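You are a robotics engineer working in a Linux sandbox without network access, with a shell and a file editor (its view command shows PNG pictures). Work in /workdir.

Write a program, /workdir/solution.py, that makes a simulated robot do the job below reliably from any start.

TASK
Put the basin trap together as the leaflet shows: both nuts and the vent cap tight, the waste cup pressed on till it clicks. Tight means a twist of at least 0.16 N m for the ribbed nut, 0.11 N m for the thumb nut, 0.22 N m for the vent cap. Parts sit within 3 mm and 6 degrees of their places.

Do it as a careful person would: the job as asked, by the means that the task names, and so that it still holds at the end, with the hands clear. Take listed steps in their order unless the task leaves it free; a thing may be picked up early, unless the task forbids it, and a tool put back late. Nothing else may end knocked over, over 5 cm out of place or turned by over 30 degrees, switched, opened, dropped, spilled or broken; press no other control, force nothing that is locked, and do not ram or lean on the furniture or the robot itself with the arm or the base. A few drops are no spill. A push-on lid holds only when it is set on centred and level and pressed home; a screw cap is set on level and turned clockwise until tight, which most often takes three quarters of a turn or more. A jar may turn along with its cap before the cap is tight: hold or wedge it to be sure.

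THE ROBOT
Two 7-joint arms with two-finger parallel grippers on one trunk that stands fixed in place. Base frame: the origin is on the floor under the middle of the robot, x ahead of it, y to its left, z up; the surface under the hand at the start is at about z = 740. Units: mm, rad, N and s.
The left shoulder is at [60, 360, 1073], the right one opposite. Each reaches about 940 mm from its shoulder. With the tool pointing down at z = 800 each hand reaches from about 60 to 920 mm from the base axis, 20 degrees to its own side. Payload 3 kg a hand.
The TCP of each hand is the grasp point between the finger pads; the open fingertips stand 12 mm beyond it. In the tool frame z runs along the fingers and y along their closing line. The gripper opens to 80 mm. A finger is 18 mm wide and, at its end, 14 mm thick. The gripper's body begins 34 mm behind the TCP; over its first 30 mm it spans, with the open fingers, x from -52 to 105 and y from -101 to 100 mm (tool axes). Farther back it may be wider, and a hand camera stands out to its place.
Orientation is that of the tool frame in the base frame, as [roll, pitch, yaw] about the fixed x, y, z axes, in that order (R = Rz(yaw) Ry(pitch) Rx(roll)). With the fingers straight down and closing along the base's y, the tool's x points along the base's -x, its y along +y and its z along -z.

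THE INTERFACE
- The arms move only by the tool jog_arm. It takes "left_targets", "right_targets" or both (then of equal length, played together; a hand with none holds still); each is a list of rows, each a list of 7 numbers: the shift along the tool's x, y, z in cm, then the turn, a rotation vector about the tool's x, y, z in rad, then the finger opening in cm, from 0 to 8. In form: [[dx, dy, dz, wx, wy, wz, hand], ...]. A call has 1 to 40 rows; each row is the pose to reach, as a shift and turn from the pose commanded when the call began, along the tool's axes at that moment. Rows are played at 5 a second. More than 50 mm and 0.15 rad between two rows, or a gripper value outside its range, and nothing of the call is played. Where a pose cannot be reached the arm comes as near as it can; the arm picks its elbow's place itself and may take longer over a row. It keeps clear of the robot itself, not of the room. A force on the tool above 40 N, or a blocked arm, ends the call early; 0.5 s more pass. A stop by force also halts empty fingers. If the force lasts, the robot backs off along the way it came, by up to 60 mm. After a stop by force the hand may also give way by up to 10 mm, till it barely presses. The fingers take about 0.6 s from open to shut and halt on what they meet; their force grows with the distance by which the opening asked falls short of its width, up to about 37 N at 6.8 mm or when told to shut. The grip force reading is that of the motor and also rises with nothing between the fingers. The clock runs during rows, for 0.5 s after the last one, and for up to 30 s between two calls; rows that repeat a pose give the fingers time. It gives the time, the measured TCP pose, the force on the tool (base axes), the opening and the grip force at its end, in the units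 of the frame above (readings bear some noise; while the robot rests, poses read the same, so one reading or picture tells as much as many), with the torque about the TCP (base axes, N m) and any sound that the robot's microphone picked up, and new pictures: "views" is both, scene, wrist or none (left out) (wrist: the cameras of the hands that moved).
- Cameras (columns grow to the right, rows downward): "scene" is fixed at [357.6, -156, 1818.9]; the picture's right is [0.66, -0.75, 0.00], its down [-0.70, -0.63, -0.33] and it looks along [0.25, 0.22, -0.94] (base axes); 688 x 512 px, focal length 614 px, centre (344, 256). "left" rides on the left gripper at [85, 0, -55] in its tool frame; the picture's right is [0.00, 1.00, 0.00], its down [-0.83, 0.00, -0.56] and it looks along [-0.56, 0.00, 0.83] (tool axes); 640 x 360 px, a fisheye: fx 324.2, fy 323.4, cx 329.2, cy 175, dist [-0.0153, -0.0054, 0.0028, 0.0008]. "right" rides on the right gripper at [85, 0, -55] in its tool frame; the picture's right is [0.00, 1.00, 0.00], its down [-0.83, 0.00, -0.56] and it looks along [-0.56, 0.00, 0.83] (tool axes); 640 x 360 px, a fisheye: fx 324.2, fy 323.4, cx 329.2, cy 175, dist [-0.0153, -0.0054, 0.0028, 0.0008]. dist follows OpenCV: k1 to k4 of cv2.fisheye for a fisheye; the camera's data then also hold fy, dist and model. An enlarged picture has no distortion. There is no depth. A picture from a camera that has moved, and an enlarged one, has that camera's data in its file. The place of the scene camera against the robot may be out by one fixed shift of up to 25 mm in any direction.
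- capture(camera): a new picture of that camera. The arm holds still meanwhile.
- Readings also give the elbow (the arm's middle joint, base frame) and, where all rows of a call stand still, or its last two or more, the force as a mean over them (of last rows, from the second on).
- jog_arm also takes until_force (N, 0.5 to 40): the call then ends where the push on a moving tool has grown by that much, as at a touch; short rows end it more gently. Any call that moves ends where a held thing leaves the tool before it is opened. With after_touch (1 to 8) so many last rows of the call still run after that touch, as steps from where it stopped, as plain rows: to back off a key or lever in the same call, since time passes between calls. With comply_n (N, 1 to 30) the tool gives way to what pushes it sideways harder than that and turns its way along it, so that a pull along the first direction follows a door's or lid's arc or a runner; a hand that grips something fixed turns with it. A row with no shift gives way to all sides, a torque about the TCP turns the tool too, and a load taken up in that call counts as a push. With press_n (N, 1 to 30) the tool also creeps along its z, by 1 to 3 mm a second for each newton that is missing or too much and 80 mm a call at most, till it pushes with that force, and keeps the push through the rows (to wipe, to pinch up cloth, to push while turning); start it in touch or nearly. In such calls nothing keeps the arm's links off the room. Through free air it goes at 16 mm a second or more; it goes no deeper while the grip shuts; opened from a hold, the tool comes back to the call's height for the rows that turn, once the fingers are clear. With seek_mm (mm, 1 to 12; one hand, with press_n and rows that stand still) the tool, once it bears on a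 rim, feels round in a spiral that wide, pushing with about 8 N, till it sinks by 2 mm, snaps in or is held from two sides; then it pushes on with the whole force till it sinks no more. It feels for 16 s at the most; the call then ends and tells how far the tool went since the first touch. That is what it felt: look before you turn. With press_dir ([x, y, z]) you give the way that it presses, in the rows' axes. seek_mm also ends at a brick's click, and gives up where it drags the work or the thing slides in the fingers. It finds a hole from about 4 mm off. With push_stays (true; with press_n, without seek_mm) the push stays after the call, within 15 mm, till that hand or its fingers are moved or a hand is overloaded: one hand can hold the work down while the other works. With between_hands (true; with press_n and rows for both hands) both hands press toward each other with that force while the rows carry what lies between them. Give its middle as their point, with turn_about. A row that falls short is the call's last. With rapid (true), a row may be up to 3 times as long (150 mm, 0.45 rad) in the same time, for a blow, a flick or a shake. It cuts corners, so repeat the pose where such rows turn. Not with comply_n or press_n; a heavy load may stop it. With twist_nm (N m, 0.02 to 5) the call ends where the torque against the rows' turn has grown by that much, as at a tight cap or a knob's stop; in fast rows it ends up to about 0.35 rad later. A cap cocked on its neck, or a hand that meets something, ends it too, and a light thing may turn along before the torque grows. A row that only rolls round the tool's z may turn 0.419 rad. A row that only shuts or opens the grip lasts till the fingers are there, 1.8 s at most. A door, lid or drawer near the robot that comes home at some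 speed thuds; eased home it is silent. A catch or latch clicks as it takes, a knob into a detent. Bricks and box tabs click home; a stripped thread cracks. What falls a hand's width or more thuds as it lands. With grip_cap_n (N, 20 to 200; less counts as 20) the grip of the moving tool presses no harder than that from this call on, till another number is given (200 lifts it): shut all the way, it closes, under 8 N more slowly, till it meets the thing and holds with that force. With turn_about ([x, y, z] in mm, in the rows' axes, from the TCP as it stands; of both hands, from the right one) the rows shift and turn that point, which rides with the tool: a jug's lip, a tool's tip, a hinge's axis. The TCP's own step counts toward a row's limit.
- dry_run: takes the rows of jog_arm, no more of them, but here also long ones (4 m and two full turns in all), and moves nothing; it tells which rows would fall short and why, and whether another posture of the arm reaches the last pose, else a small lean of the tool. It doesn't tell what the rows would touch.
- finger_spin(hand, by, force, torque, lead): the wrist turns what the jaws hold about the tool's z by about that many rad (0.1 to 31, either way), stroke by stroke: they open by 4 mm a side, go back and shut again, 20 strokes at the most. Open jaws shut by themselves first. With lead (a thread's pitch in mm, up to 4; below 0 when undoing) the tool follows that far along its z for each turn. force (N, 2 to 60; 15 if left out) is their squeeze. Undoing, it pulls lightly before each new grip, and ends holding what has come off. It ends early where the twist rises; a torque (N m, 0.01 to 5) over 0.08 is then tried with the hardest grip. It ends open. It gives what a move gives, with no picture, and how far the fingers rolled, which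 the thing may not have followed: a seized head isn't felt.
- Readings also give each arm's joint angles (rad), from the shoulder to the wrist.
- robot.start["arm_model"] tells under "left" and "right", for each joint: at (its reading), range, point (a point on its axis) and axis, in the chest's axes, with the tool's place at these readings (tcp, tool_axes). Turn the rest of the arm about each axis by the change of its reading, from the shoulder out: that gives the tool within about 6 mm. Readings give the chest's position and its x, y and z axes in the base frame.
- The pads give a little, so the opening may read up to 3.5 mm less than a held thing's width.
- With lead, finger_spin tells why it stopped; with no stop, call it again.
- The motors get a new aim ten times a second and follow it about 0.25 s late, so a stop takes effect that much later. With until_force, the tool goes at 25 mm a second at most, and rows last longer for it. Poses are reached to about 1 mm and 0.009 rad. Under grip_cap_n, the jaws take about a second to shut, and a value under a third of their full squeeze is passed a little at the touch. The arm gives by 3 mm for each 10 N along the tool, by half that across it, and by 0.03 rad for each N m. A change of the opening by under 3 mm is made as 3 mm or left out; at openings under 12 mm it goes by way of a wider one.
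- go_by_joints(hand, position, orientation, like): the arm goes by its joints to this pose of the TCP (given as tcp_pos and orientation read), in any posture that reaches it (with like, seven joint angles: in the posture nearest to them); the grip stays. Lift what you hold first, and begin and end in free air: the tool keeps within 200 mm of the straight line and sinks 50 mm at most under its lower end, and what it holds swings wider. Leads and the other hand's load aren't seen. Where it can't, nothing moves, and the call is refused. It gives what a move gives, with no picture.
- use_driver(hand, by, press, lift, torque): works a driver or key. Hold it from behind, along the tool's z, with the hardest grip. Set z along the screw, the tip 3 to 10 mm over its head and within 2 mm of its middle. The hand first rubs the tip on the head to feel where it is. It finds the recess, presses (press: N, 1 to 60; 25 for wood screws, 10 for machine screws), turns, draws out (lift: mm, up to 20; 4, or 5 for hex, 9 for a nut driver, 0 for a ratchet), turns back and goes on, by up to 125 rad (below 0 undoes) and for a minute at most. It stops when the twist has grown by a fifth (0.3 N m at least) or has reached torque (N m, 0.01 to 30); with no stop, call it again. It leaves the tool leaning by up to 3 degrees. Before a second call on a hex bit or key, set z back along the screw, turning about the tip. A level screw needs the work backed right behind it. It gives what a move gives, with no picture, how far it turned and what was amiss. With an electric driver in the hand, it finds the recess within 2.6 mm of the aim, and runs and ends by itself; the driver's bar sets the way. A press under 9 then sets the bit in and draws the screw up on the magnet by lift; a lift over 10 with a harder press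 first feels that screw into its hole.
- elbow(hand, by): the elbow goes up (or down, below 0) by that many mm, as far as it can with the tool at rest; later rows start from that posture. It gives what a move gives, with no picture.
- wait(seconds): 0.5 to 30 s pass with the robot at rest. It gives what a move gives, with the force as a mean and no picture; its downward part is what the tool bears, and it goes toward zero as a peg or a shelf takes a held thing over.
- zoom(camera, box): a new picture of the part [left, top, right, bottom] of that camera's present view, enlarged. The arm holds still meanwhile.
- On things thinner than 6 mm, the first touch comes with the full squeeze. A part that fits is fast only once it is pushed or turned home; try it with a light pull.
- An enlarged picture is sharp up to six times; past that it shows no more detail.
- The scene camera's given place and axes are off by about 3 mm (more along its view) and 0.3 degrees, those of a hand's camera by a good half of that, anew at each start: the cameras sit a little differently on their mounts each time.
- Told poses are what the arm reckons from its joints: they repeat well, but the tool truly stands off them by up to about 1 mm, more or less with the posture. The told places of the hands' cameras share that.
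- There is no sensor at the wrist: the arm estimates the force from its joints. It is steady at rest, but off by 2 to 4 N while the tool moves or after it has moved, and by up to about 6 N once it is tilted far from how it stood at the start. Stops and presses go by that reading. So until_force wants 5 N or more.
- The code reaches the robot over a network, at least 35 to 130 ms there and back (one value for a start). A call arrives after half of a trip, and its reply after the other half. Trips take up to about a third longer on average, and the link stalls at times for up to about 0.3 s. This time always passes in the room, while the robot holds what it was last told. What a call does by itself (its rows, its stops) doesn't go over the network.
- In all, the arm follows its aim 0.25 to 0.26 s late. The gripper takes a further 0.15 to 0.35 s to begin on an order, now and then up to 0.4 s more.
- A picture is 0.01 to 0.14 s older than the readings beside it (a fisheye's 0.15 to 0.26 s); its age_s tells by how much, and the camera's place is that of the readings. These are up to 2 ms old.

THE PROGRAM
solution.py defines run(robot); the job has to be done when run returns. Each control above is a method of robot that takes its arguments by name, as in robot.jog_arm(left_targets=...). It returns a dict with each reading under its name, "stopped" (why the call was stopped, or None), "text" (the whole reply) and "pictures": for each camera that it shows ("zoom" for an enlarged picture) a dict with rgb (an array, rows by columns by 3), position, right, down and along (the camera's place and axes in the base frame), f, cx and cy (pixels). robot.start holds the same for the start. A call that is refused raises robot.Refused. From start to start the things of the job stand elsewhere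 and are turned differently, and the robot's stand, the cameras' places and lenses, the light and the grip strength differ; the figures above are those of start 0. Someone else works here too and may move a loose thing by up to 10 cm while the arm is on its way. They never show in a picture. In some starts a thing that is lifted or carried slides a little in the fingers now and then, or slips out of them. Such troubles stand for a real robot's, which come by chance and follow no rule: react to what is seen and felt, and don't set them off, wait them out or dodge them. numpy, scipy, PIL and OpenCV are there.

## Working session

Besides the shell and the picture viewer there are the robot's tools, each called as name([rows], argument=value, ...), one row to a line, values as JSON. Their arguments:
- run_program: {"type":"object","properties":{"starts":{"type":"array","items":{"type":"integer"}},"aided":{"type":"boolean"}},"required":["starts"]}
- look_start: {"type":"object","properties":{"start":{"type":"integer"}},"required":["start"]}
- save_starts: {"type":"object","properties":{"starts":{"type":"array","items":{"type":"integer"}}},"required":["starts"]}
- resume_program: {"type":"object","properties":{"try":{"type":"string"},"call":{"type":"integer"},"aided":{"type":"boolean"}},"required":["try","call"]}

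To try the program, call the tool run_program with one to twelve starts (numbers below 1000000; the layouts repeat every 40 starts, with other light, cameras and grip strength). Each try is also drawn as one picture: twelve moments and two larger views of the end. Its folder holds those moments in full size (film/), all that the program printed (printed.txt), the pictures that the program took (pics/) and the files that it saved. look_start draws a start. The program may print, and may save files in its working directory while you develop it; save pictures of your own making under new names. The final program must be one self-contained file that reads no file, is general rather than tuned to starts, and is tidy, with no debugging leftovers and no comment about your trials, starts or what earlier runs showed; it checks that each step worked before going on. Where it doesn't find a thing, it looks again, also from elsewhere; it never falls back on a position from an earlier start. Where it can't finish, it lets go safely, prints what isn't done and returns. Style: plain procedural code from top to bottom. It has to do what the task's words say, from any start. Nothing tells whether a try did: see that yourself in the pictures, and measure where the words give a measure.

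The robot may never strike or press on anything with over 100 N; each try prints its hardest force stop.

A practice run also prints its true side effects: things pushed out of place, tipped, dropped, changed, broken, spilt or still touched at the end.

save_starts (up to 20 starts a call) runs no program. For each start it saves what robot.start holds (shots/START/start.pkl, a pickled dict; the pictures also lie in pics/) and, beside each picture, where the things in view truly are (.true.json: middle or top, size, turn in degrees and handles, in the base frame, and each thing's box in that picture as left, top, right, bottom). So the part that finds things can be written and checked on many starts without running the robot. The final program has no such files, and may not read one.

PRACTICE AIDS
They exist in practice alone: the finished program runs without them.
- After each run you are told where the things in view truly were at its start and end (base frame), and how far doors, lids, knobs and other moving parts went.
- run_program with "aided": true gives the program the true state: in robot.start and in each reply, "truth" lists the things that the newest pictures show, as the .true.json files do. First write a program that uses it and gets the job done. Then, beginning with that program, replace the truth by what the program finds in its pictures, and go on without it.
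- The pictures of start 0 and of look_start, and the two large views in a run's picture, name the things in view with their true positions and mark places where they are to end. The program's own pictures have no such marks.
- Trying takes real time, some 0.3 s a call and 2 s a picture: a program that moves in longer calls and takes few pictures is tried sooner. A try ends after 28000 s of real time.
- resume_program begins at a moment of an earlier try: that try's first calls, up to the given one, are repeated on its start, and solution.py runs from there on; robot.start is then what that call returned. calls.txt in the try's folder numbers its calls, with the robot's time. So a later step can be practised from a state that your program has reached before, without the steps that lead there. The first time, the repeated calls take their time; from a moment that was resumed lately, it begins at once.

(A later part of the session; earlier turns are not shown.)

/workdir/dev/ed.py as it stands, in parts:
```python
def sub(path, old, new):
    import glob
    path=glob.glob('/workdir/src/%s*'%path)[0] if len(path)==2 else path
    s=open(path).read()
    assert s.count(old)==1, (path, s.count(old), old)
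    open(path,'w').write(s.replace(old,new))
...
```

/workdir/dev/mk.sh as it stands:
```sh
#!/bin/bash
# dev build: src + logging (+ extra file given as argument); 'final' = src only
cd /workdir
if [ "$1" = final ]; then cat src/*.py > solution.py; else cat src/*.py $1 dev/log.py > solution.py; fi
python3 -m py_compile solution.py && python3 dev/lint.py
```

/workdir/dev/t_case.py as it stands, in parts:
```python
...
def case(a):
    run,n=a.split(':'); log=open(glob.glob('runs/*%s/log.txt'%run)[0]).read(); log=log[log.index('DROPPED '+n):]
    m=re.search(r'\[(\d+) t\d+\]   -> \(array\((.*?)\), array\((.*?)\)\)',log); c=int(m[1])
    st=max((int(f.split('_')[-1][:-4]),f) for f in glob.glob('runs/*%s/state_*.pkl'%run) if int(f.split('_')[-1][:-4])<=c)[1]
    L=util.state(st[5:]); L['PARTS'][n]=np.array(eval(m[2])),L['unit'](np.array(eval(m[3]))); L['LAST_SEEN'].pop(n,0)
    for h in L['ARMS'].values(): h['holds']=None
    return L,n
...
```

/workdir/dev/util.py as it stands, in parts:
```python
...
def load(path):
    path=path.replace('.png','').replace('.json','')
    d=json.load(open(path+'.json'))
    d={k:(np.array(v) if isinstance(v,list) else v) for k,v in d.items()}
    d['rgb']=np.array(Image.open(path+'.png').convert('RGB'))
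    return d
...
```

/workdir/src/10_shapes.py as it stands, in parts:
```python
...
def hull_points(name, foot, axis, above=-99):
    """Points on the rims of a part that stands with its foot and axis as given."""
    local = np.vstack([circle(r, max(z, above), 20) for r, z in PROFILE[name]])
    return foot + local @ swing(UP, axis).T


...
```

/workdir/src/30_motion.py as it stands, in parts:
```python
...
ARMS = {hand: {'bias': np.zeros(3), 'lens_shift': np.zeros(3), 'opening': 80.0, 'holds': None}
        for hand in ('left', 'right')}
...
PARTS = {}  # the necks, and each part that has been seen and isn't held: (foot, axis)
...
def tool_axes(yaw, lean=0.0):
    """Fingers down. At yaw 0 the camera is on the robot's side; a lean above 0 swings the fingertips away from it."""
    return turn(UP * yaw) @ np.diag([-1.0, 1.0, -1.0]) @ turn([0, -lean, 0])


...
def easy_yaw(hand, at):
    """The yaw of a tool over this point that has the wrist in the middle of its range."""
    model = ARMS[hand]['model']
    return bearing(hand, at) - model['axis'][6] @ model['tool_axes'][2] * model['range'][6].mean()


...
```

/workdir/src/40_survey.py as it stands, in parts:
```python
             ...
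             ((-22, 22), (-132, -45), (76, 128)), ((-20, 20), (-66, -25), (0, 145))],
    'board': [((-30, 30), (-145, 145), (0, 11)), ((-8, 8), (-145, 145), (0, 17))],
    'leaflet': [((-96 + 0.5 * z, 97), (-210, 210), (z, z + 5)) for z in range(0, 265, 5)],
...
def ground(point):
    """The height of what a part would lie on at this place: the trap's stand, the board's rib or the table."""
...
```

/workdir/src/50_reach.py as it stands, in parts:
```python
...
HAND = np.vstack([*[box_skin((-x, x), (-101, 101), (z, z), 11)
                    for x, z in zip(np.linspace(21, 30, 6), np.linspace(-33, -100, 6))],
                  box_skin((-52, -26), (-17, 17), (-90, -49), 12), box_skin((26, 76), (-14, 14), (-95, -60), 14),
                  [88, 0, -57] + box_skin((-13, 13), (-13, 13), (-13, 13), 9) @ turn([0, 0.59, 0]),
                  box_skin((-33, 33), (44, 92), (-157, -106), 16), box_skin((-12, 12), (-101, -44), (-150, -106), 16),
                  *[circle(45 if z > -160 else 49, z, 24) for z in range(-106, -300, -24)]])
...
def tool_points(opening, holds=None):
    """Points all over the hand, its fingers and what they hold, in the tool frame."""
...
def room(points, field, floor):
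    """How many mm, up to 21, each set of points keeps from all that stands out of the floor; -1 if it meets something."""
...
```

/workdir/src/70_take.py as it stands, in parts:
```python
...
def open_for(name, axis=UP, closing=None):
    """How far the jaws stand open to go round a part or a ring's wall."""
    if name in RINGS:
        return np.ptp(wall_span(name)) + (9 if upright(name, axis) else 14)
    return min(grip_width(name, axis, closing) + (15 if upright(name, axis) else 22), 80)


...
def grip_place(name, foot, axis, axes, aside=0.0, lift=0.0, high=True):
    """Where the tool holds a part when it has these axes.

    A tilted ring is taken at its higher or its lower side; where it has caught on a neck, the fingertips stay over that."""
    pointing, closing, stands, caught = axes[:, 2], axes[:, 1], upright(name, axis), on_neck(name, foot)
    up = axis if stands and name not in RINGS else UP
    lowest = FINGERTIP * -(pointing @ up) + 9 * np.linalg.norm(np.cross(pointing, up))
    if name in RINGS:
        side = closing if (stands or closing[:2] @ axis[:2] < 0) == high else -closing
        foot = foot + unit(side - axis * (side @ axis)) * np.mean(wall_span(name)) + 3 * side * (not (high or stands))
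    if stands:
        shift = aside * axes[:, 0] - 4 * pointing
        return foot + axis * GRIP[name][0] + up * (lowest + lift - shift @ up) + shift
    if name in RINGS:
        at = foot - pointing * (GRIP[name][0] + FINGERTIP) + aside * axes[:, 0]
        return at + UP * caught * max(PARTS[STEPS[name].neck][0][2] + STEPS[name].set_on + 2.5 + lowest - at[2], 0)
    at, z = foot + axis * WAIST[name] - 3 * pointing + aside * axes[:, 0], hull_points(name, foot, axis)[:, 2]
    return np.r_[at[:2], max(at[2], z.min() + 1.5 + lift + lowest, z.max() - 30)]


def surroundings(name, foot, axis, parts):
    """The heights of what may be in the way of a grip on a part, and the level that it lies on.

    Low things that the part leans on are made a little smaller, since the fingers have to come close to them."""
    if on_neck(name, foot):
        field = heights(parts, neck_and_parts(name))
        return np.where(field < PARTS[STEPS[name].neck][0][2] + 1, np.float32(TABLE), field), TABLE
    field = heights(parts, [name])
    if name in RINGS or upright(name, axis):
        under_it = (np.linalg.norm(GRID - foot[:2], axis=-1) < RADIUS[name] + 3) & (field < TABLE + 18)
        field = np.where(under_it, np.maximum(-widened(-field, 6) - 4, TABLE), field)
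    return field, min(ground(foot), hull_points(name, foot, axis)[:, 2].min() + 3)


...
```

View /tmp/w.png

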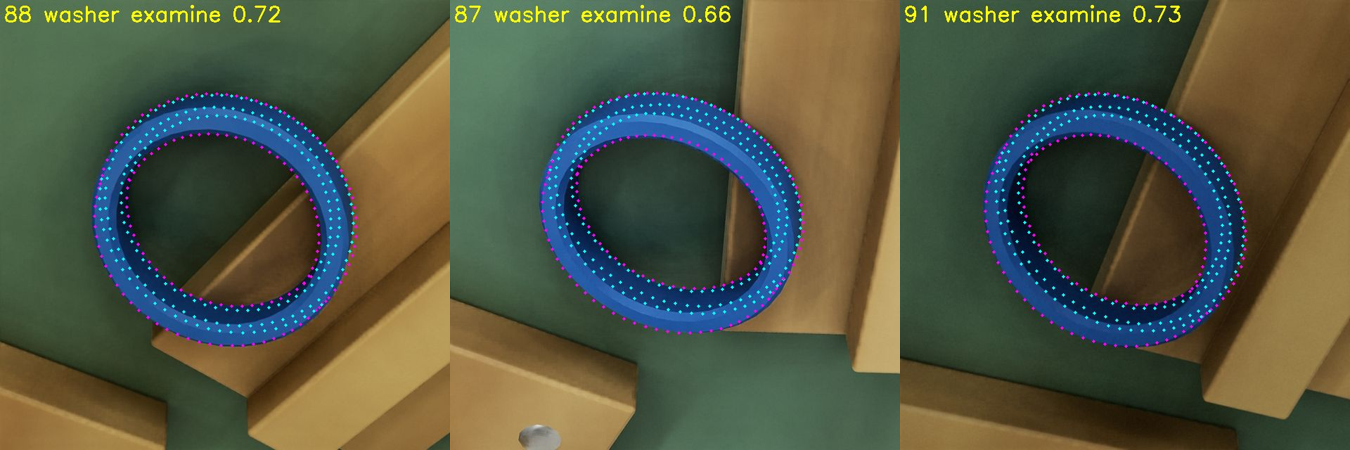

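```bash
cd /workdir && cat > /tmp/why.py <<'E'
import sys; sys.path.insert(0,'dev')
import t_case,numpy as np
for a in sys.argv[1:]:
    L,n=t_case.case(a); globals().update(L); foot,axis=PARTS[n]
    field,floor=surroundings(n,foot,axis,PARTS); print(a,'floor',floor)
    for hand in ARMS:
      for high in (True,False):
        frames=np.array([tool_axes(easy_yaw(hand,foot)+y,l) for l in (0,) for y in np.linspace(-2.5,2.5,26)])
        ats=np.array([grip_place(n,foot,axis,ax,0,0,high) for ax in frames])
        tp=tool_points(open_for(n,axis,frames[0][:,1])+4); nh=len(HAND)
        def r(t): return room(ats[:,None]+t@frames.transpose(0,2,1),field,floor).astype(int)
        fin=tp[nh:]
        print(hand,high); print('  hand',r(tp[:nh])); print('  f+  ',r(fin[:len(fin)//2])); print('  f-  ',r(fin[len(fin)//2:])); print('  tipz',(ats[:,2]-12.3-740).round().astype(int))
E
python3 /tmp/why.py 056_start486:washer 056_start521:washer
```

```text
056_start486:washer floor 743.0063107951746
left True
  hand [ 3  3 -1 -1  9 21 21 21 21 21 21 21 21 15  6  0  3  6 -1  0 15  6 -1 -1 -1  0]
  f+   [ 0  0 -1 -1 -1 -1 -1 -1 -1 -1 -1 -1 -1 -1 -1 -1 -1 -1  0  0  3  3  3  3  6  6]
  f-   [-1 -1  0  0  3  3  3  3  6  6  6  3  3  3  3  3  0  0 -1 -1 -1 -1 -1 -1 -1 -1]
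  tipz [ 9  8  8  9 10 11 12 12 13 13 13 13 12 12 11 10  9  8  8  9 10 11 12 12 13 13]
left False
  hand [-1 -1  6  3  9 21 21 21 21 21 21 21 21  9 -1 -1 -1 -1  6  3 21 21 21  3 -1 -1]
  f+   [-1 -1  0 -1 -1 -1 -1 -1 -1 -1 -1 -1 -1 -1 -1 -1 -1  0 -1  3  9 15 21 21 -1 -1]
  f-   [-1  0 -1  0  6  9 15 21 -1 -1 -1 -1 15  9  3 -1 -1 -1  0 -1 -1 -1 -1 -1 -1 -1]
  tipz [6 7 7 6 5 4 4 3 3 2 2 3 3 4 5 5 6 7 7 6 5 4 3 3 2 2]
right True
  hand [15  9  3  3  6 -1  0 15  9 -1 -1 -1 -1 15 21 21 15  6  0  3  6 -1  3 15 21 21]
  f+   [-1 -1 -1 -1 -1  0  0  3  3  3  3  6  6  6  3  3  3  3  0  0  0 -1 -1 -1 -1 -1]
  f-   [ 3  3  3  0  0 -1 -1 -1 -1 -1 -1 -1 -1 -1 -1 -1 -1 -1 -1 -1 -1  0  0  3  3  3]
  tipz [12 11 10  9  8  8  9 10 11 12 12 13 13 13 13 12 11 11 10  9  8  9 10 11 11 12]
right False
  hand [ 9 -1 -1 -1 -1  6  3 15 21 21  6 -1 -1 -1  0  9  3 -1 -1 -1 -1  6  6 15 21 21]
  f+   [-1 -1 -1 -1  0 -1  0  9 15 21 21 -1 -1 -1 -1 15  6  0 -1 -1 -1 -1 -1 -1 -1 -1]
  f-   [ 9  3 -1 -1 -1  0 -1 -1 -1 -1 -1 -1 -1 -1 -1 -1 -1 -1 -1 -1  0 -1  3  9 15 21]
  tipz [4 4 5 6 7 7 6 5 4 3 3 2 2 2 3 3 4 5 6 7 8 7 6 5 4 3]
056_start521:washer floor 740.0
left True
  hand [ 3  0  0 -1 -1 -1  6 21 21 21 21 21 21 21 21  9  3  0  0 -1 -1 -1  9  6 -1 -1]
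  f+   [ 3  3  3 -1 -1 -1 -1 -1 -1 -1 -1 -1 -1 -1 -1 -1 -1 -1 -1  0  3  3  3  6  6  6]
  f-   [-1 -1 -1  0  3  3  3  6  6  6  6  6  6  6  6  6  3  3  0 -1 -1  0 -1 -1 -1 -1]
  tipz [12 11 10  9 10 11 12 13 14 15 15 15 15 14 14 13 12 11 10  9 10 11 12 13 14 15]
left False
  hand [-1 -1 -1  6  3  3  6 21 21 21 21 21 21 21 21  9 -1 -1 -1  6  3  3  9 21 21  6]
  f+   [ 0 -1 -1  0  0 -1 -1 -1 -1 -1 -1  0 -1 -1 -1 -1 -1  0  0 -1  0  6  9 15 21 21]
  f-   [-1 -1  0 -1 -1  3  9 15 21 21 21 21 21 15  9  3 -1 -1 -1  0  0 -1 -1 -1 -1 -1]
  tipz [5 6 8 9 8 6 5 4 4 3 3 2 3 3 4 5 6 7 8 8 7 6 5 4 3 3]
right True
  hand [21 15  3  0  0  3 -1 -1  9  9 -1 -1 -1 -1  6 21 21  9  3  0  0 -1 -1 -1  9 21]
  f+   [-1 -1 -1 -1 -1 -1  3  3  3  6  6  6  6  6  6  6  6  6  3  3  0 -1 -1 -1 -1 -1]
  f-   [ 6  6  3  3  3  0 -1 -1 -1 -1 -1 -1 -1 -1 -1 -1 -1 -1 -1 -1 -1  0  3  3  3  6]
  tipz [14 13 12 11 10  9 10 11 12 13 14 15 15 15 15 14 14 13 12 11 10  9 10 11 12 13]
right False
  hand [21 15 -1 -1 -1 -1  3  3  6 21 21  9 -1 -1 -1 -1  3  6 -1 -1 -1  6  3  3  9 21]
  f+   [-1 -1 -1 -1  0  0 -1  3  9 15 21 21 21 21 21 15  9  3 -1 -1 -1  0  0 -1 -1 -1]
  f-   [ 9  3  0 -1 -1 -1  0 -1 -1 -1 -1 -1 -1  0 -1 -1 -1 -1 -1  0  0 -1  0  6  9 15]
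  tipz [4 4 5 6 8 9 8 6 5 4 4 3 3 2 3 3 4 5 6 7 8 8 7 6 5 4]
```

```bash
cd /workdir && python3 - <<'E'
import json,glob
f=sorted(glob.glob('shots/*/pics/*scene*.true.json'))[0]
for t in json.load(open(f)) if isinstance(json.load(open(f)),list) else json.load(open(f)).get('things',json.load(open(f))): print(str(t)[:230])
E
```

```text
{'name': 'inlet pipe', 'centre': [583.0, 31.0, 782.0], 'size': [32.0, 32.0, 85.0], 'yaw': -175.0, 'tilt': 0, 'foot_top_z': [740.0, 825.0], 'box': [350, 275, 369, 305]}
{'name': 'blue washer', 'centre': [606.0, 263.0, 761.0], 'size': [41.0, 41.0, 8.0], 'yaw': -116.0, 'tilt': 0, 'foot_top_z': [757.0, 765.0], 'box': [262, 194, 285, 216]}
{'name': 'red ring', 'centre': [710.0, 480.0, 759.0], 'size': [47.0, 47.0, 5.0], 'yaw': -116.0, 'tilt': 0, 'foot_top_z': [757.0, 762.0], 'box': [219, 93, 242, 114]}
{'name': 'valve seat', 'centre': [567.0, -47.0, 752.0], 'size': [32.0, 32.0, 23.0], 'yaw': -84.0, 'tilt': 0, 'foot_top_z': [740.0, 763.0]}
{'name': 'valve float', 'centre': [631.0, 144.0, 756.0], 'size': [16.0, 16.0, 33.0], 'yaw': -103.0, 'tilt': 0, 'foot_top_z': [740.0, 773.0], 'box': [326, 230, 335, 243]}
{'name': 'black gasket', 'centre': [640.0, 334.0, 760.0], 'size': [57.0, 57.0, 6.0], 'yaw': -116.0, 'tilt': 0, 'foot_top_z': [757.0, 763.0], 'box': [244, 157, 274, 185]}
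{'name': 'strainer', 'centre': [677.0, 411.0, 762.0], 'size': [57.0, 57.0, 11.0], 'yaw': -116.0, 'tilt': 0, 'foot_top_z': [757.0, 768.0], 'box': [229, 122, 259, 148]}
{'name': 'drain cover', 'centre': [554.0, -300.0, 751.0], 'size': [54.0, 54.0, 21.0], 'yaw': 44.0, 'tilt': 0, 'foot_top_z': [740.0, 761.0], 'box': [483, 439, 511, 453]}
{'name': 'ribbed nut', 'centre': [510.0, 86.0, 753.0], 'size': [52.0, 52.0, 25.0], 'yaw': -22.0, 'tilt': 0, 'foot_top_z': [740.0, 765.0], 'box': [293, 289, 324, 321]}
{'name': 'vent cap', 'centre': [493.0, -217.0, 761.0], 'size': [46.0, 46.0, 41.0], 'yaw': -15.0, 'tilt': 0, 'foot_top_z': [740.0, 781.0], 'box': [422, 418, 453, 445]}
{'name': 'waste cup', 'centre': [807.0, 482.0, 774.0], 'size': [57.0, 57.0, 68.0], 'yaw': 58.0, 'tilt': 0, 'foot_top_z': [740.0, 808.0], 'box': [248, 53, 277, 86]}
{'name': 'thumb nut', 'centre': [780.0, 20.0, 746.0], 'size': [25.0, 25.0, 12.0], 'yaw': 127.0, 'tilt': 0, 'foot_top_z': [740.0, 752.0], 'box': [425, 216, 440, 231]}
{'name': 'ribbed board', 'centre': [657.0, 370.0, 748.0], 'size': [290.0, 60.0, 17.0], 'yaw': -116.0, 'tilt': 0, 'foot_top_z': [740.0, 757.0], 'box': [214, 93, 294, 227]}
```

```bash
cd /workdir && cat dev/log.py | head -80; python3 - <<'E'
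import pickle
d=pickle.load(open('runs/056_start486/fit_088_washer.pkl','rb')); print(type(d), [type(x) for x in d] if not isinstance(d,dict) else d.keys())
E
```

```text
# ---- development only
import pickle as _pk, time as _tm, sys as _sys, traceback as _tb
np.set_printoptions(suppress=True,linewidth=250,precision=2)
_N={'inlet pipe':'pipe','blue washer':'washer','red ring':'ring','valve seat':'seat','valve float':'float','black gasket':'gasket','strainer':'strainer','drain cover':'cover','ribbed nut':'nut','vent cap':'cap','waste cup':'cup','thumb nut':'thumb'}
_calls=open('calls.pkl','wb'); _said=set(); _T={}; _c=[0,0,0.0]; _f=open('log.txt','w')
def _log(*a): print('[%d t%.0f]'%(_c[0],_c[2]),*a,file=_f); _f.flush()
def _who():
    fr=_sys._getframe(2); n=[]
    while fr and len(n)<2:
        x=fr.f_code.co_name
        if x not in('follow','move','pass_over','close_up','measure','call','<lambda>','fit_part','wrapped','<listcomp>','<genexpr>'): n.append(x)
        fr=fr.f_back
    return '<'.join(n)
class _Spy:
    def __init__(s,r): s.r=r; s.start=r.start; s.Refused=r.Refused
    def __getattr__(s,name):
        fn=getattr(s.r,name)
        def call(**k):
            try: r=fn(**k)
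            except s.r.Refused as e: _log(name,'REFUSED',e); raise
            _c[0]+=1; _c[2]=r.get('time_s',_c[2])
            for t in r.get('truth',[]) or []:
                if t['name'] in _N:
                    n=_N[t['name']]; old=_T.get(n); _T[n]=(_c[0],t)
                    if old and n in MOUNTED and n in THREADS and t['yaw']!=old[1]['yaw']: _log('YAW',n,old[1]['yaw'],'->',t['yaw'])
            if name in('zoom','capture'): return r
            _pk.dump((_c[0],name,_who(),k,{a:b for a,b in r.items() if a not in('pictures','truth','text')}),_calls); _calls.flush()
            h=k.get('hand') or ('left' if 'left_targets' in k else 'right')
            extra=[l[:160] for l in r['text'].split('\n') if not l.startswith(('left_','right_','chest','time_s','stops so far','left joints','right joints','truth'))]
            extra=['TOUCH' if 'changed by as much' in e else e for e in extra if not e.startswith('stops so far') and not('leant' in e and e in _said)]; _said.update(extra)
            opts={a:b for a,b in k.items() if a in('until_force','by','lead','torque','press_n')}
            if extra or opts or name!='jog_arm' or 'travel' not in _who():
                _log(_who(),name if name!='jog_arm' else '',h[0],np.array(r[h+'_tcp_pos']),'w',r[h+'_width'],'F',np.array(r[h+'_ft_force']),opts or '',extra or '')
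            return r
        return call
def overlay(pic,name,foot,axis,above=-12,stack=(),text=''):
    im=pic['rgb'].copy(); Fm=swing(UP,axis)
    if 'hidden' in pic: im[pic['hidden']>0]=im[pic['hidden']>0]//2+np.uint8([60,0,0])
    P,T,W=visible_edges(name,(pic['position']-foot)@Fm,above,stack)
    for (u,v),w in zip(project(pic,foot+P@Fm.T),W):
        if abs(u)<5000 and abs(v)<5000: cv2.circle(im,(int(round(u)),int(round(v))),2,(255,0,255) if w==1 else (0,255,255),-1)
    cv2.putText(im,text,(5,30),0,1,(255,255,0),2)
    return im
_fit=fit_part
def fit_part(picture,name,foot,axis=UP,sideways=6.0,depth=4.0,tilt=0.0,above=-12,stack=()):
    out=_fit(picture,name,foot,axis,sideways,depth,tilt,above,stack); f,a,q,sup=out; _c[1]+=1; who=_who().split('<')[0]
    k=dict(depth=depth,tilt=tilt,above=above,stack=stack)
    cv2.imwrite('fit_%03d_%s.jpg'%(_c[1],name),overlay(picture,name,f,a,above,stack,'%d %s %s %.2f'%(_c[1],name,who,q))[...,::-1],[1,80])
    p={x:y for x,y in picture.items() if x!='edges'}; p['rgb']=cv2.imencode('.jpg',p['rgb'],[1,97,cv2.IMWRITE_JPEG_SAMPLING_FACTOR,cv2.IMWRITE_JPEG_SAMPLING_FACTOR_444])[1]; p['hidden']=cv2.imencode('.png',p['hidden'])[1]
    h=min(ARMS,key=lambda h:np.linalg.norm(ARMS[h]['at']-picture['position'])); R=ARMS[h]['axes']
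    tr=_T.get(name); tr=tr[1] if tr and tr[0]==_c[0] else None
    _pk.dump(dict(pic=p,name=name,foot=foot,axis=axis,sideways=sideways,k=k,out=tuple(out),who=who,tint=ARMS[h].get('table tint'),true=tr),open('fit_%03d_%s.pkl'%(_c[1],name),'wb'))
    col=''
    if name in STEPS and 'table tint' in ARMS[h] and 'inlet' in PARTS: col='col %.2f'%colour_share(picture,ARMS[h]['table tint'],name,out)
    _log('  FIT',_c[1],who,name,f,'d(tool)',np.round((f-foot)@R,1),'tilt',np.round(np.degrees(a@R)[:2],1),'up %.0f'%np.degrees(tilt_of(a)),'share %.2f sup %.0f'%(q,sup),col,' true %s tilt %s'%(tr['centre'],tr['tilt']) if tr else '')
    return out
_as_view=as_view; _v=[0]
def as_view(picture,at,axes,width):
    _v[0]+=1; p=dict(picture,rgb=cv2.imencode('.png',picture['rgb'])[1]); _pk.dump((p,at,axes,width),open('view_%03d.pkl'%_v[0],'wb'))
    cv2.imwrite('view_%03d.jpg'%_v[0],picture['rgb'][...,::-1]); return _as_view(picture,at,axes,width)
def _state(): return _pk.dumps(dict(ARMS=ARMS,FIXTURES=FIXTURES,PARTS=PARTS,LAST_SEEN=LAST_SEEN,MOUNTED=MOUNTED,BARE=np.packbits(BARE)))
def _wrap(name,after=None):
    fn=globals()[name]
    def wrapped(*a,**k):
        tag=' '.join(x for x in a if isinstance(x,str))
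        if name not in('clear_away','find_parts','make_handy'): _log('==',name,tag)
        if name in('mount','screw_thumb_nut','bring'): open('state_%d.pkl'%_c[0],'wb').write(_state())
        try: r=fn(*a,**k)
        except Trouble as t: _log('!! TROUBLE in',name,t); raise
        if after: _log('  ->',after(r,*a))
        return r
    globals()[name]=wrapped
_wrap('mount'); _wrap('make_handy'); _wrap('bring',lambda r,*a:r); _wrap('search',lambda r,robot,n:PARTS[n]); _wrap('in_place',lambda r,*a:bool(r)); _wrap('clear_away'); _wrap('screw_thumb_nut')
_wrap('calibrate',lambda r,robot,h:ARMS[h]['lens_shift'])
_wrap('survey',lambda r,*a:{n:(p[0][:2].round().tolist(),round(float(p[1]),2)) for n,p in FIXTURES.items()})
_wrap('find_parts',lambda r,*a:' '.join('%s%s%.2f%s'%(n,v[0].round().astype(int).tolist(),v[2],'' if v[1][2]>.99 else ' axis %s'%v[1]) for n,v in r.items()))
_run=run
def run(robot):
<class 'dict'> dict_keys(['pic', 'name', 'foot', 'axis', 'sideways', 'k', 'out', 'who', 'tint', 'true'])
```

```bash
cd /workdir && python3 - <<'E'
import pickle,cv2,numpy as np
# points on the base's top edge where it passes under the ring's wall (montage px), intersect with ring's bottom plane
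for f,off,pts in (('runs/056_start486/fit_088_washer.pkl',0,[(183,293),(306,176)]),('runs/056_start493/fit_087_washer.pkl',450,[(735,172),(727,284)]),('runs/056_start521/fit_091_washer.pkl',900,[(1160,134),(1100,284)])):
    d=pickle.load(open(f,'rb')); p=d['pic']; H=cv2.imdecode(p['rgb'],1).shape[0]; s=H/450
    foot,axis=d['out'][:2]
    for u,v in pts:
        u=(u-off)*s; v*=s
        r=np.array(p['right'])*(u-p['cx'])/p['f']+np.array(p['down'])*(v-p['cy'])/p['f']+np.array(p['along'])
        t=(foot-p['position'])@axis/(r@axis); print(f[-30:],(p['position']+t*r).round(1), np.linalg.norm(p['position']+t*r-foot).round(1))
E
```

```text
56_start486/fit_088_washer.pkl [671.  170.9 758.5] 13.8
56_start486/fit_088_washer.pkl [685.9 186.9 735.9] 18.6
56_start493/fit_087_washer.pkl [784.7 128.2 741.7] 10.7
56_start493/fit_087_washer.pkl [785.9 121.6 761.8] 16.8
56_start521/fit_091_washer.pkl [604.8  83.6 727.8] 22.0
56_start521/fit_091_washer.pkl [598.1  71.7 757.2] 10.8
```

```bash
cd /workdir && python3 - <<'E'
import pickle,cv2,numpy as np,sys
sys.path.insert(0,'dev'); import t_case
for f,off,pts,c in (('runs/056_start486/fit_088_washer.pkl',0,[(183,293),(306,176)],'056_start486'),('runs/056_start493/fit_087_washer.pkl',450,[(735,172),(727,284)],'056_start493'),('runs/056_start521/fit_091_washer.pkl',900,[(1160,134),(1100,284)],'056_start521')):
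    d=pickle.load(open(f,'rb')); p=d['pic']; H=cv2.imdecode(p['rgb'],1).shape[0]; s=H/450
    L,n=t_case.case(c+':washer'); foot,axis=L['PARTS'][n]
    for u,v in pts:
        u=(u-off)*s; v*=s
        r=np.array(p['right'])*(u-p['cx'])/p['f']+np.array(p['down'])*(v-p['cy'])/p['f']+np.array(p['along'])
        t=(foot-p['position'])@axis/(r@axis); q=p['position']+t*r
        m,yaw=L['FIXTURES']['board']
        print(f[-30:],q.round(1), np.linalg.norm(q-foot).round(1),((q-m)@L['turn'](L['UP']*yaw)).round(1))
E
```

```text
56_start486/fit_088_washer.pkl [675.3 162.1 747.2] 17.5 [ -25.3 -131.2    7.2]
56_start486/fit_088_washer.pkl [680.8 193.  747.6] 15.2 [-25.2 -99.9   7.6]
56_start493/fit_087_washer.pkl [782.4 131.8 747.9] 12.9 [ -26.2 -109.     7.9]
56_start493/fit_087_washer.pkl [792.  111.4 748.1] 16.6 [ -25.7 -131.6    8.1]
56_start521/fit_091_washer.pkl [600.4  94.6 747.4] 16.6 [-32.6 -99.4   7.4]
56_start521/fit_091_washer.pkl [600.2  63.8 747.6] 14.2 [ -32.8 -130.2    7.6]
```

```bash
cd /workdir && cat dev/ed.py | head -30; python3 - <<'E'
import sys; sys.path.insert(0,'dev')
from ed import *
sub('40',"'board': [((-30, 30), (-145, 145), (0, 11))","'board': [((-30, 30), (-145, 145), (0, 8))")
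sub('70',"+ 3 * side * (not (high or stands))","+ 5 * side * (not (high or stands))")
E
dev/mk.sh >/dev/null; python3 dev/t_case.py 056_start486:washer 056_start493:washer 056_start521:washer 055_start453:washer;  python3 /tmp/why.py 056_start486:washer 056_start521:washer | grep -A4 "left False"
```

```text
def sub(path, old, new):
    import glob
    path=glob.glob('/workdir/src/%s*'%path)[0] if len(path)==2 else path
    s=open(path).read()
    assert s.count(old)==1, (path, s.count(old), old)
    open(path,'w').write(s.replace(old,new))
def redef(path, name, new):
    """replace the top-level function name by the text new"""
    import glob, re
    path=glob.glob('/workdir/src/%s*'%path)[0]
    s=open(path).read()
    m=re.search(r'^def %s\(.*?(?=^\S|\Z)'%name, s[s.index('def %s('%name):].replace('def %s('%name,'def %s('%name,1), re.S|re.M)
    a=s.index('def %s('%name); rest=s[a+4:]; e=re.search(r'^\S',rest[rest.index('\n'):],re.M)
    b=a+4+rest.index('\n')+e.start() if e else len(s)
    open(path,'w').write(s[:a]+(new.strip('\n')+'\n\n\n' if new.strip() else '')+s[b:])
056_start486:washer tilt 17 board [ -30. -114.    6.] trap [ 35. 157.   6.] leaflet [-255.  232.    6.]
   any 0 []
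056_start493:washer tilt 15 board [ -35. -118.    5.] trap [ 43. 151.   5.] leaflet [-195.  297.    5.]
   any 10 left at-foot [-19.  13.  12.] closing.tilt 0.44 tooltilt 11 ease 20.8 board [-47. -99.  17.]
056_start521:washer tilt 21 board [ -34. -116.    7.] trap [  8. 157.   7.] leaflet [-239.  307.    7.]
   any 8 right at-foot [-8. 22. 12.] closing.tilt 0.16 tooltilt 22 ease 20.7 board [-42. -94.  19.]
055_start453:washer tilt 24 board [ 32. -96.   8.] trap [ 91. 198.   8.] leaflet [-147.  344.    8.]
   any 1 left at-foot [-1. 22. 11.] closing.tilt 0.44 tooltilt 0 ease 15.0 board [ 41. -75.  19.]
left False
  hand [-1 -1  9  6 15 21 21 21 21 21 21 21 21  9 -1 -1 -1 -1  9  3 15 21 21  6 -1 -1]
  f+   [-1 -1  3  0  0  0 -1 -1 -1 -1 -1 -1 -1  0  0  0  0  3 -1  3  9 15 21 21 -1 -1]
  f-   [ 0  3 -1  0  6 15 21 21 -1 -1 -1 -1 15  6  0 -1 -1 -1  3  0  0  0 -1 -1 -1 -1]
  tipz [6 7 7 6 5 4 4 3 3 2 2 3 3 4 5 5 6 7 7 6 5 4 3 3 2 2]
--
left False
  hand [-1 -1 -1  9  6  3  9 21 21 21 21 21 21 21 21  9 -1 -1 -1  9  6  3  9 21 21  9]
  f+   [-1 -1 -1  3  3  0  0  0 -1 -1  0  0  0 -1  0  0  0  3  3  0  0  6  9 15 21 21]
  f-   [ 0  0  3  0 -1  3  9 15 21 21 21 21 21 15  6  0 -1 -1 -1  3  3  0  0  0 -1 -1]
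  tipz [5 6 8 9 8 6 5 4 4 3 3 2 3 3 4 5 6 7 8 8 7 6 5 4 3 3]
```

```bash
cd /workdir && for e in 9 12; do sed -i "s/-widened(-field, [0-9]*) - 4/-widened(-field, $e) - 4/" src/70_take.py; dev/mk.sh >/dev/null; echo erosion $e; python3 dev/t_case.py 056_start486:washer 056_start493:washer 056_start521:washer 055_start453:washer 056_start493:ring 056_start486:gasket 056_start521:strainer; done
```

```text
erosion 9
056_start486:washer tilt 17 board [ -30. -114.    6.] trap [ 35. 157.   6.] leaflet [-255.  232.    6.]
   any 0 []
056_start493:washer tilt 15 board [ -35. -118.    5.] trap [ 43. 151.   5.] leaflet [-195.  297.    5.]
   any 21 left at-foot [-21.  -7.   9.] closing.tilt 1.00 tooltilt 11 ease 22.1 board [ -57. -116.   14.]
056_start521:washer tilt 21 board [ -34. -116.    7.] trap [  8. 157.   7.] leaflet [-239.  307.    7.]
   any 23 left at-foot [-18. -13.   9.] closing.tilt 0.67 tooltilt 22 ease 20.8 board [ -52. -129.   16.]
055_start453:washer tilt 24 board [ 32. -96.   8.] trap [ 91. 198.   8.] leaflet [-147.  344.    8.]
   any 1 left at-foot [-1. 22. 11.] closing.tilt 0.44 tooltilt 0 ease 15.0 board [ 41. -75.  19.]
056_start493:ring tilt 0 board [-165.   60.    0.] trap [-148.  261.    0.] leaflet [-390.  401.    0.]
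   any 119 left at-foot [-16. -12.  16.] closing.tilt 0.00 tooltilt 22 ease 24.6 board [-184.   56.   16.]
056_start486:gasket tilt 12 board [-35. -35.   6.] trap [ 44. 236.   6.] leaflet [-241.  310.    6.]
   any 97 left at-foot [-27.  -9.   9.] closing.tilt 0.91 tooltilt 0 ease 23.6 board [-60. -48.  15.]
056_start521:strainer tilt 11 board [-42.  48.   6.] trap [ -0. 321.   6.] leaflet [-225.  471.    6.]
   straight left at-foot [-3.  0. 16.] closing.tilt 0.05 tooltilt 11 ease 28.0 board [-45.  48.  21.]
   straight right at-foot [-3.  0. 16.] closing.tilt 0.67 tooltilt 11 ease 25.0 board [-45.  48.  21.]
   straight left at-foot [-3.  0. 16.] closing.tilt 0.05 tooltilt 11 ease 23.0 board [-45.  48.  21.]
erosion 12
056_start486:washer tilt 17 board [ -30. -114.    6.] trap [ 35. 157.   6.] leaflet [-255.  232.    6.]
   any 0 []
056_start493:washer tilt 15 board [ -35. -118.    5.] trap [ 43. 151.   5.] leaflet [-195.  297.    5.]
   any 43 left at-foot [-22.   1.  10.] closing.tilt 0.90 tooltilt 0 ease 23.2 board [ -55. -108.   15.]
056_start521:washer tilt 21 board [ -34. -116.    7.] trap [  8. 157.   7.] leaflet [-239.  307.    7.]
   any 78 left at-foot [-21.  -5.   8.] closing.tilt 0.95 tooltilt 11 ease 22.0 board [ -55. -121.   15.]
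055_start453:washer tilt 24 board [ 32. -96.   8.] trap [ 91. 198.   8.] leaflet [-147.  344.    8.]
   any 5 left at-foot [11. 19.  7.] closing.tilt 0.90 tooltilt 11 ease 16.8 board [ 50. -83.  15.]
056_start493:ring tilt 0 board [-165.   60.    0.] trap [-148.  261.    0.] leaflet [-390.  401.    0.]
   any 119 left at-foot [-16. -12.  16.] closing.tilt 0.00 tooltilt 22 ease 24.6 board [-184.   56.   16.]
056_start486:gasket tilt 12 board [-35. -35.   6.] trap [ 44. 236.   6.] leaflet [-241.  310.    6.]
   any 99 left at-foot [-28.   6.   9.] closing.tilt 1.00 tooltilt 0 ease 25.1 board [-63. -34.  14.]
056_start521:strainer tilt 11 board [-42.  48.   6.] trap [ -0. 321.   6.] leaflet [-225.  471.    6.]
   straight left at-foot [-3.  0. 16.] closing.tilt 0.05 tooltilt 11 ease 28.0 board [-45.  48.  21.]
   straight right at-foot [-3.  0. 16.] closing.tilt 0.67 tooltilt 11 ease 25.0 board [-45.  48.  21.]
   straight left at-foot [-3.  0. 16.] closing.tilt 0.05 tooltilt 11 ease 23.0 board [-45.  48.  21.]
```

```bash
cd /workdir && python3 - <<'E'
import sys; sys.path.insert(0,'dev')
from ed import *
sub('70',"""    return field, min(ground(foot), hull_points(name, foot, axis)[:, 2].min() + 3)
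""","""    lowest = hull_points(name, foot, axis)[:, 2].min()
    return field, ground(foot) if lowest > ground(foot) - 3 else lowest
""")
E
dev/mk.sh >/dev/null;  python3 dev/t_case.py 056_start486:washer 056_start493:washer 056_start521:washer 055_start453:washer; cat src/60_look.py src/65_search.py
```

```text
056_start486:washer tilt 17 board [ -30. -114.    6.] trap [ 35. 157.   6.] leaflet [-255.  232.    6.]
   any 10 left at-foot [-22.  -0.   9.] closing.tilt 0.99 tooltilt 0 ease 20.7 board [ -51. -118.   15.]
056_start493:washer tilt 15 board [ -35. -118.    5.] trap [ 43. 151.   5.] leaflet [-195.  297.    5.]
   any 43 left at-foot [-22.   1.  10.] closing.tilt 0.90 tooltilt 0 ease 23.2 board [ -55. -108.   15.]
056_start521:washer tilt 21 board [ -34. -116.    7.] trap [  8. 157.   7.] leaflet [-239.  307.    7.]
   any 78 left at-foot [-21.  -5.   8.] closing.tilt 0.95 tooltilt 11 ease 22.0 board [ -55. -121.   15.]
055_start453:washer tilt 24 board [ 32. -96.   8.] trap [ 91. 198.   8.] leaflet [-147.  344.    8.]
   any 5 left at-foot [11. 19.  7.] closing.tilt 0.90 tooltilt 11 ease 16.8 board [ 50. -83.  15.]
# ---------------------------------------------------------------- looking over the table

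def look_at(robot, spots):
    """Wide views of these spots of the table, each by the hand on its side."""
    views = []
    for x, y in sorted(spots, key=lambda spot: (spot[1] < 0, spot)):
        hand = 'right' if y < 0 else 'left'
        arm = ARMS[hand]
        offset = np.array([max(x - 50, 340), np.clip(y, -560, 600)]) - arm['shoulder'][:2]
        at = np.r_[arm['shoulder'][:2] + offset * min(1, 700 / np.linalg.norm(offset)), 1100]
        travel(robot, hand, at, tool_axes(0, np.arctan2(x - at[0] + 60, 450) - 0.59), 80)
        picture = robot.capture(camera=hand)['pictures'][hand]
        arm.setdefault('table tint', table_tint(picture['rgb']))
        picture = dict(picture, position=picture['position'] + arm['axes'] @ arm['lens_shift'] + arm['bias'])
        views.append(as_view(picture, arm['at'], arm['axes'], arm['width']))
    return views


def table_spots(rows, columns):
    """Spots of the table, given from the trap."""
    middle = FIXTURES['trap'][0]
    return [(middle[0] + x, middle[1] + y) for x in rows for y in columns]


def stays(views, name, found):
    """Tells whether a part is still at its place: it is found there, or its colour shows there and no other part fits."""
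    foot, axis = PARTS[name]
    gaps = {other: np.linalg.norm((found[other][0] - middle_of(name, foot, axis))[:2]) for other in found}
    if min(gaps.values(), default=99) < 30:
        return gaps.get(name, 99) < 12
    colour = widened(from_above(views, LOOKS[name], TABLE + 18), 6)
    return colour[cells_of(hull_points(name, foot, axis))].mean() > 0.4


def note_parts(views):
    """Brings the places of the loose parts up to date with what these views show. Those that have moved are in doubt."""
    for view in views:
        hide_fixtures(view)
    shown = from_above(views, COLOURS, TABLE) > 0.85
    names = [name for name in STEPS if name not in MOUNTED and (name not in PARTS or shown[cells_of(PARTS[name][0])])]
    found = find_parts(views, names)
    for name in names:
        if name in PARTS and not stays(views, name, found):
            LAST_SEEN[name] = (found.get(name) or PARTS[name])[0]
        if name in found and (name in LAST_SEEN or name not in PARTS):
            PARTS[name] = found[name][:2]


def survey(robot):
    """Finds the trap, the board, the leaflet and the parts."""
    views = []
    for spots in ([(x, y) for x in (550, 770) for y in (-170, 170)],
                  [(x, y) for x in (430, 660, 900) for y in (-330, 0, 330)]):
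        views += look_at(robot, spots)
        middle, yaw, fit = find_fixture(views, 'trap', True)
        if fit > 0.35:
            break
    else:
        raise Trouble('the trap is not to be seen')
    FIXTURES['trap'] = middle, yaw
    distance = np.linalg.norm(GRID - middle[:2], axis=-1)
    for rows, columns in (((-90, 130), (-400, 450)), ((-170, 40, 250), (-300, 0, 300, 560))):
        views += look_at(robot, table_spots(rows, columns))
        FIXTURES['trap'] = find_fixture(views, 'trap', distance < 40)[:2]
        FIXTURES['board'] = find_fixture(views, 'board', distance > 150)[:2]
        FIXTURES['leaflet'] = find_fixture(views, 'leaflet', (GRID[..., 0] > middle[0] + 120) & (distance < 550))[:2]
        PARTS.clear()
        note_parts(views)
        if all(name in PARTS for name in STEPS):
            break
    BARE[:] = from_above(views, ['table'], TABLE) > 0.6
    for name in STEPS:
        if name not in PARTS:
            LAST_SEEN[name] = middle
    PARTS['inlet'], PARTS['vent'] = ((rim, UP) for rim in placed('trap', [(0, 45, 125), (0, -45, 145)]))


def calibrate(robot, hand):
    """Finds how a hand's camera sits on its mount, by looking at one thing from three sides."""
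    arm = ARMS[hand]
    for name in sorted(PARTS, key=lambda name: (name in STEPS, np.linalg.norm(PARTS[name][0] - arm['shoulder']))):
        foot = PARTS[name][0]
        at = foot + UP * (HEIGHT[name] + 55)
        frames = np.array([tool_axes(easy_yaw(hand, at) + yaw) for yaw in (1.7, 0, -1.7)])
        if name in RINGS or ease(hand, np.tile(at, (3, 1)), frames, tool_points(80), heights(PARTS), TABLE).min() < 0:
            continue
        sights = []
        for axes in frames:
            travel(robot, hand, at, axes, 80)
            sights.append((arm['axes'], measure(robot, hand, name, foot, sideways=9, depth=7, above=-10)))
        rows = np.vstack([np.c_[np.eye(2), -axes[:2, :2]] for axes, fit in sights])
        seen = np.array([fit.foot for axes, fit in sights])
        answer = np.linalg.lstsq(rows, seen[:, :2].ravel(), rcond=None)[0]
        if min(fit.share for axes, fit in sights) > 0.7 and np.abs(rows @ answer - seen[:, :2].ravel()).max() < 0.7:
            arm['lens_shift'] = np.r_[answer[2:], seen[:, 2].mean() - foot[2]]
            return
    raise Trouble(f'the {hand} camera could not be set right')


def viewpoints(name, foot, axis=UP):
    """The easiest pose of each hand over a place from which it sees a part there, the easier one first."""
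    at, field = middle_of(name, foot, axis), heights(PARTS)
    at[2] = max(hull_points(name, foot, axis)[:, 2].max() + 45, widened(field, 30)[cells_of(at)] - 15)
    poses = [easiest(poses_over(hand, at, tool_points(80), field, TABLE, -20)) for hand in ARMS]
    return {pose.hand: pose for pose in sorted(filter(None, poses), key=lambda pose: -pose.ease)}


def measure_necks(robot):
    """Measures the necks with each hand that gets over them, and makes the hands agree on where they are."""
    measured = []
    for hand, arm in ARMS.items():
        for neck in sorted(('inlet', 'vent'), key=lambda neck: neck not in measured):
            pose = viewpoints(neck, PARTS[neck][0]).get(hand)
            if not pose or (neck in measured and arm['bias'].any()):
                continue
            travel(robot, hand, pose.at, pose.axes, 80)
            fit = measure(robot, hand, neck, PARTS[neck][0], sideways=9, depth=2)
            if fit.share < 0.7:
                raise Trouble(f'the {TITLE[neck]} is not where it seemed to be')
            off = (fit.foot - PARTS[neck][0]) * [1, 1, 0]
            if neck in measured:
                arm.update(bias=-off, at=arm['at'] - off, aim=arm['aim'] - off)
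            else:
                PARTS[neck] = PARTS[neck][0] + off, UP
                measured.append(neck)
    if len(measured) < 2:
        raise Trouble('the trap is out of reach')
    middle, across = (PARTS['inlet'][0] + PARTS['vent'][0]) / 2, PARTS['inlet'][0] - PARTS['vent'][0]
    FIXTURES['trap'] = np.r_[middle[:2], TABLE], np.arctan2(-across[0], across[1])


# ---------------------------------------------------------------- looking for a part that has gone astray

def forget(name):
    """Notes that a part isn't where it was thought to be, and gives the trouble to raise."""
    foot, axis = PARTS.pop(name)
    LAST_SEEN[name] = middle_of(name, foot, axis)
    return Trouble(f'the {TITLE[name]} is not where it should be')


def look_alikes(name, fit, eye):
    """The two poses of a ring that show much the same outline from one place."""
    middle = middle_of(name, fit.foot, fit.axis)
    sight = unit(eye - middle)
    return [(middle - axis * HEIGHT[name] / 2, axis) for axis in (fit.axis, 2 * sight * (sight @ fit.axis) - fit.axis)]


def examine(robot, hand, name, guesses):
    """The fit that a close picture bears out best, starting from these guesses at a part's foot and axis; None if none."""
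    picture = close_up(robot, hand, np.vstack([hull_points(name, *guess) for guess in guesses]), 12)
    fits = [fit_part(picture, name, foot, axis, 8, 5, tilt, -99, stack_under(name, foot))
            for foot, axis in guesses for tilt in ((0, 0.3) if level(axis) else (0.3,))]
    if name in RINGS and not on_neck(name, guesses[0][0]):
        fits += [fit_part(picture, name, foot, axis, 5, 12, 0.2, -99, stack_under(name, foot))
                 for foot, axis in look_alikes(name, max(fits, key=lambda fit: fit.support), picture['position'])]
    for fit in sorted(fits, key=lambda fit: -fit.support):
        if (fit.share > 0.72 and hull_points(name, fit.foot, fit.axis)[:, 2].min() > TABLE - 5
                and colour_share(picture, ARMS[hand]['table tint'], name, fit) > 0.35):
            return fit


def found(name, fit):
    foot, axis = fit.foot, fit.axis
    if name in RINGS and axis[2] < 0:
        foot, axis = foot + axis * HEIGHT[name], -axis
    PARTS[name] = foot, axis
    LAST_SEEN.pop(name)


def find_on_neck(robot, name):
    """Looks for a part on its neck, from where it belongs up to where it may have caught."""
    step = STEPS[name]
    rim = PARTS[step.neck][0]
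    guesses = [(rim + UP * z, UP) for z in np.arange(step.home, max(step.set_on, step.home) + 12, 8)]
    if name in RINGS:
        for towards in np.radians(np.arange(0, 360, 45)):
            axis = leaning(0.45, towards)
            guesses.append((rim + UP * (step.set_on - 5) + 2 * axis * [1, 1, 0], axis))
    for pose in viewpoints(name, rim + UP * step.set_on).values():
        travel(robot, pose.hand, pose.at, pose.axes, 80)
        fit = examine(robot, pose.hand, name, guesses)
        if fit:
            return fit


def best_view(name, foot, axis):
    """The pose from which a hand sees most of a loose part, from as near as may be; None if no hand gets over it."""
    points, field, poses = hull_points(name, foot, axis), heights(PARTS), []
    for hand in ARMS:
        for rise in (45, 85, 125, 165):
            at = np.r_[middle_of(name, foot, axis)[:2], points[:, 2].max() + rise]
            for pose in (pose for pose in poses_over(hand, at, tool_points(80), field, TABLE, -20) if pose.ease >= 0):
                share = share_in_view(hand, pose.at[None], pose.axes[None], points, field)[0]
                poses.append(pose._replace(ease=pose.ease + 30 * share + (165 - rise) / 10))
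    return easiest(poses)


def find_on_table(robot, name, spots):
    """Looks for a part, standing or fallen, in wide views of these spots, and then closely where it seems to be."""
    views = look_at(robot, spots)
    note_parts(views)
    PARTS.pop(name, None)
    for poses in likely_poses(views, name)[:3]:
        guesses = [(foot, axis) for k, (foot, axis, fit) in enumerate(poses) if k < 3 or level(axis)]
        guesses += [(laid(name, middle_of(name, foot, axis), -axis), -axis) for foot, axis in guesses if not level(axis)]
        pose = best_view(name, *guesses[0])
        if pose:
            travel(robot, pose.hand, pose.at, pose.axes, 80)
            fit = examine(robot, pose.hand, name, guesses)
            if fit:
                rests = laid(name, middle_of(name, fit.foot, fit.axis), fit.axis)
                return fit._replace(foot=rests) if abs(rests[2] - fit.foot[2]) < 3 else fit


def search(robot, name):
    """Looks for a part where it was last seen, then all over the table, each time from other places."""
    x, y = place = LAST_SEEN[name][:2]
    shift = CHANCE.uniform(-70, 70, 2)
    PARTS.pop(name, None)
    at_neck = np.linalg.norm(place - PARTS[STEPS[name].neck][0][:2]) < 60 and all(n in MOUNTED for n in steps_before(name))
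    fit = (at_neck and find_on_neck(robot, name)
           or find_on_table(robot, name, [(x - 70, y - 70), (x - 70, y + 70), (x + 110, y)])
           or find_on_table(robot, name, table_spots(shift[0] + [-120, 110], shift[1] + [-500, -170, 170, 500])))
    if not fit:
        raise Trouble(f'the {TITLE[name]} is not to be seen')
    found(name, fit)
```

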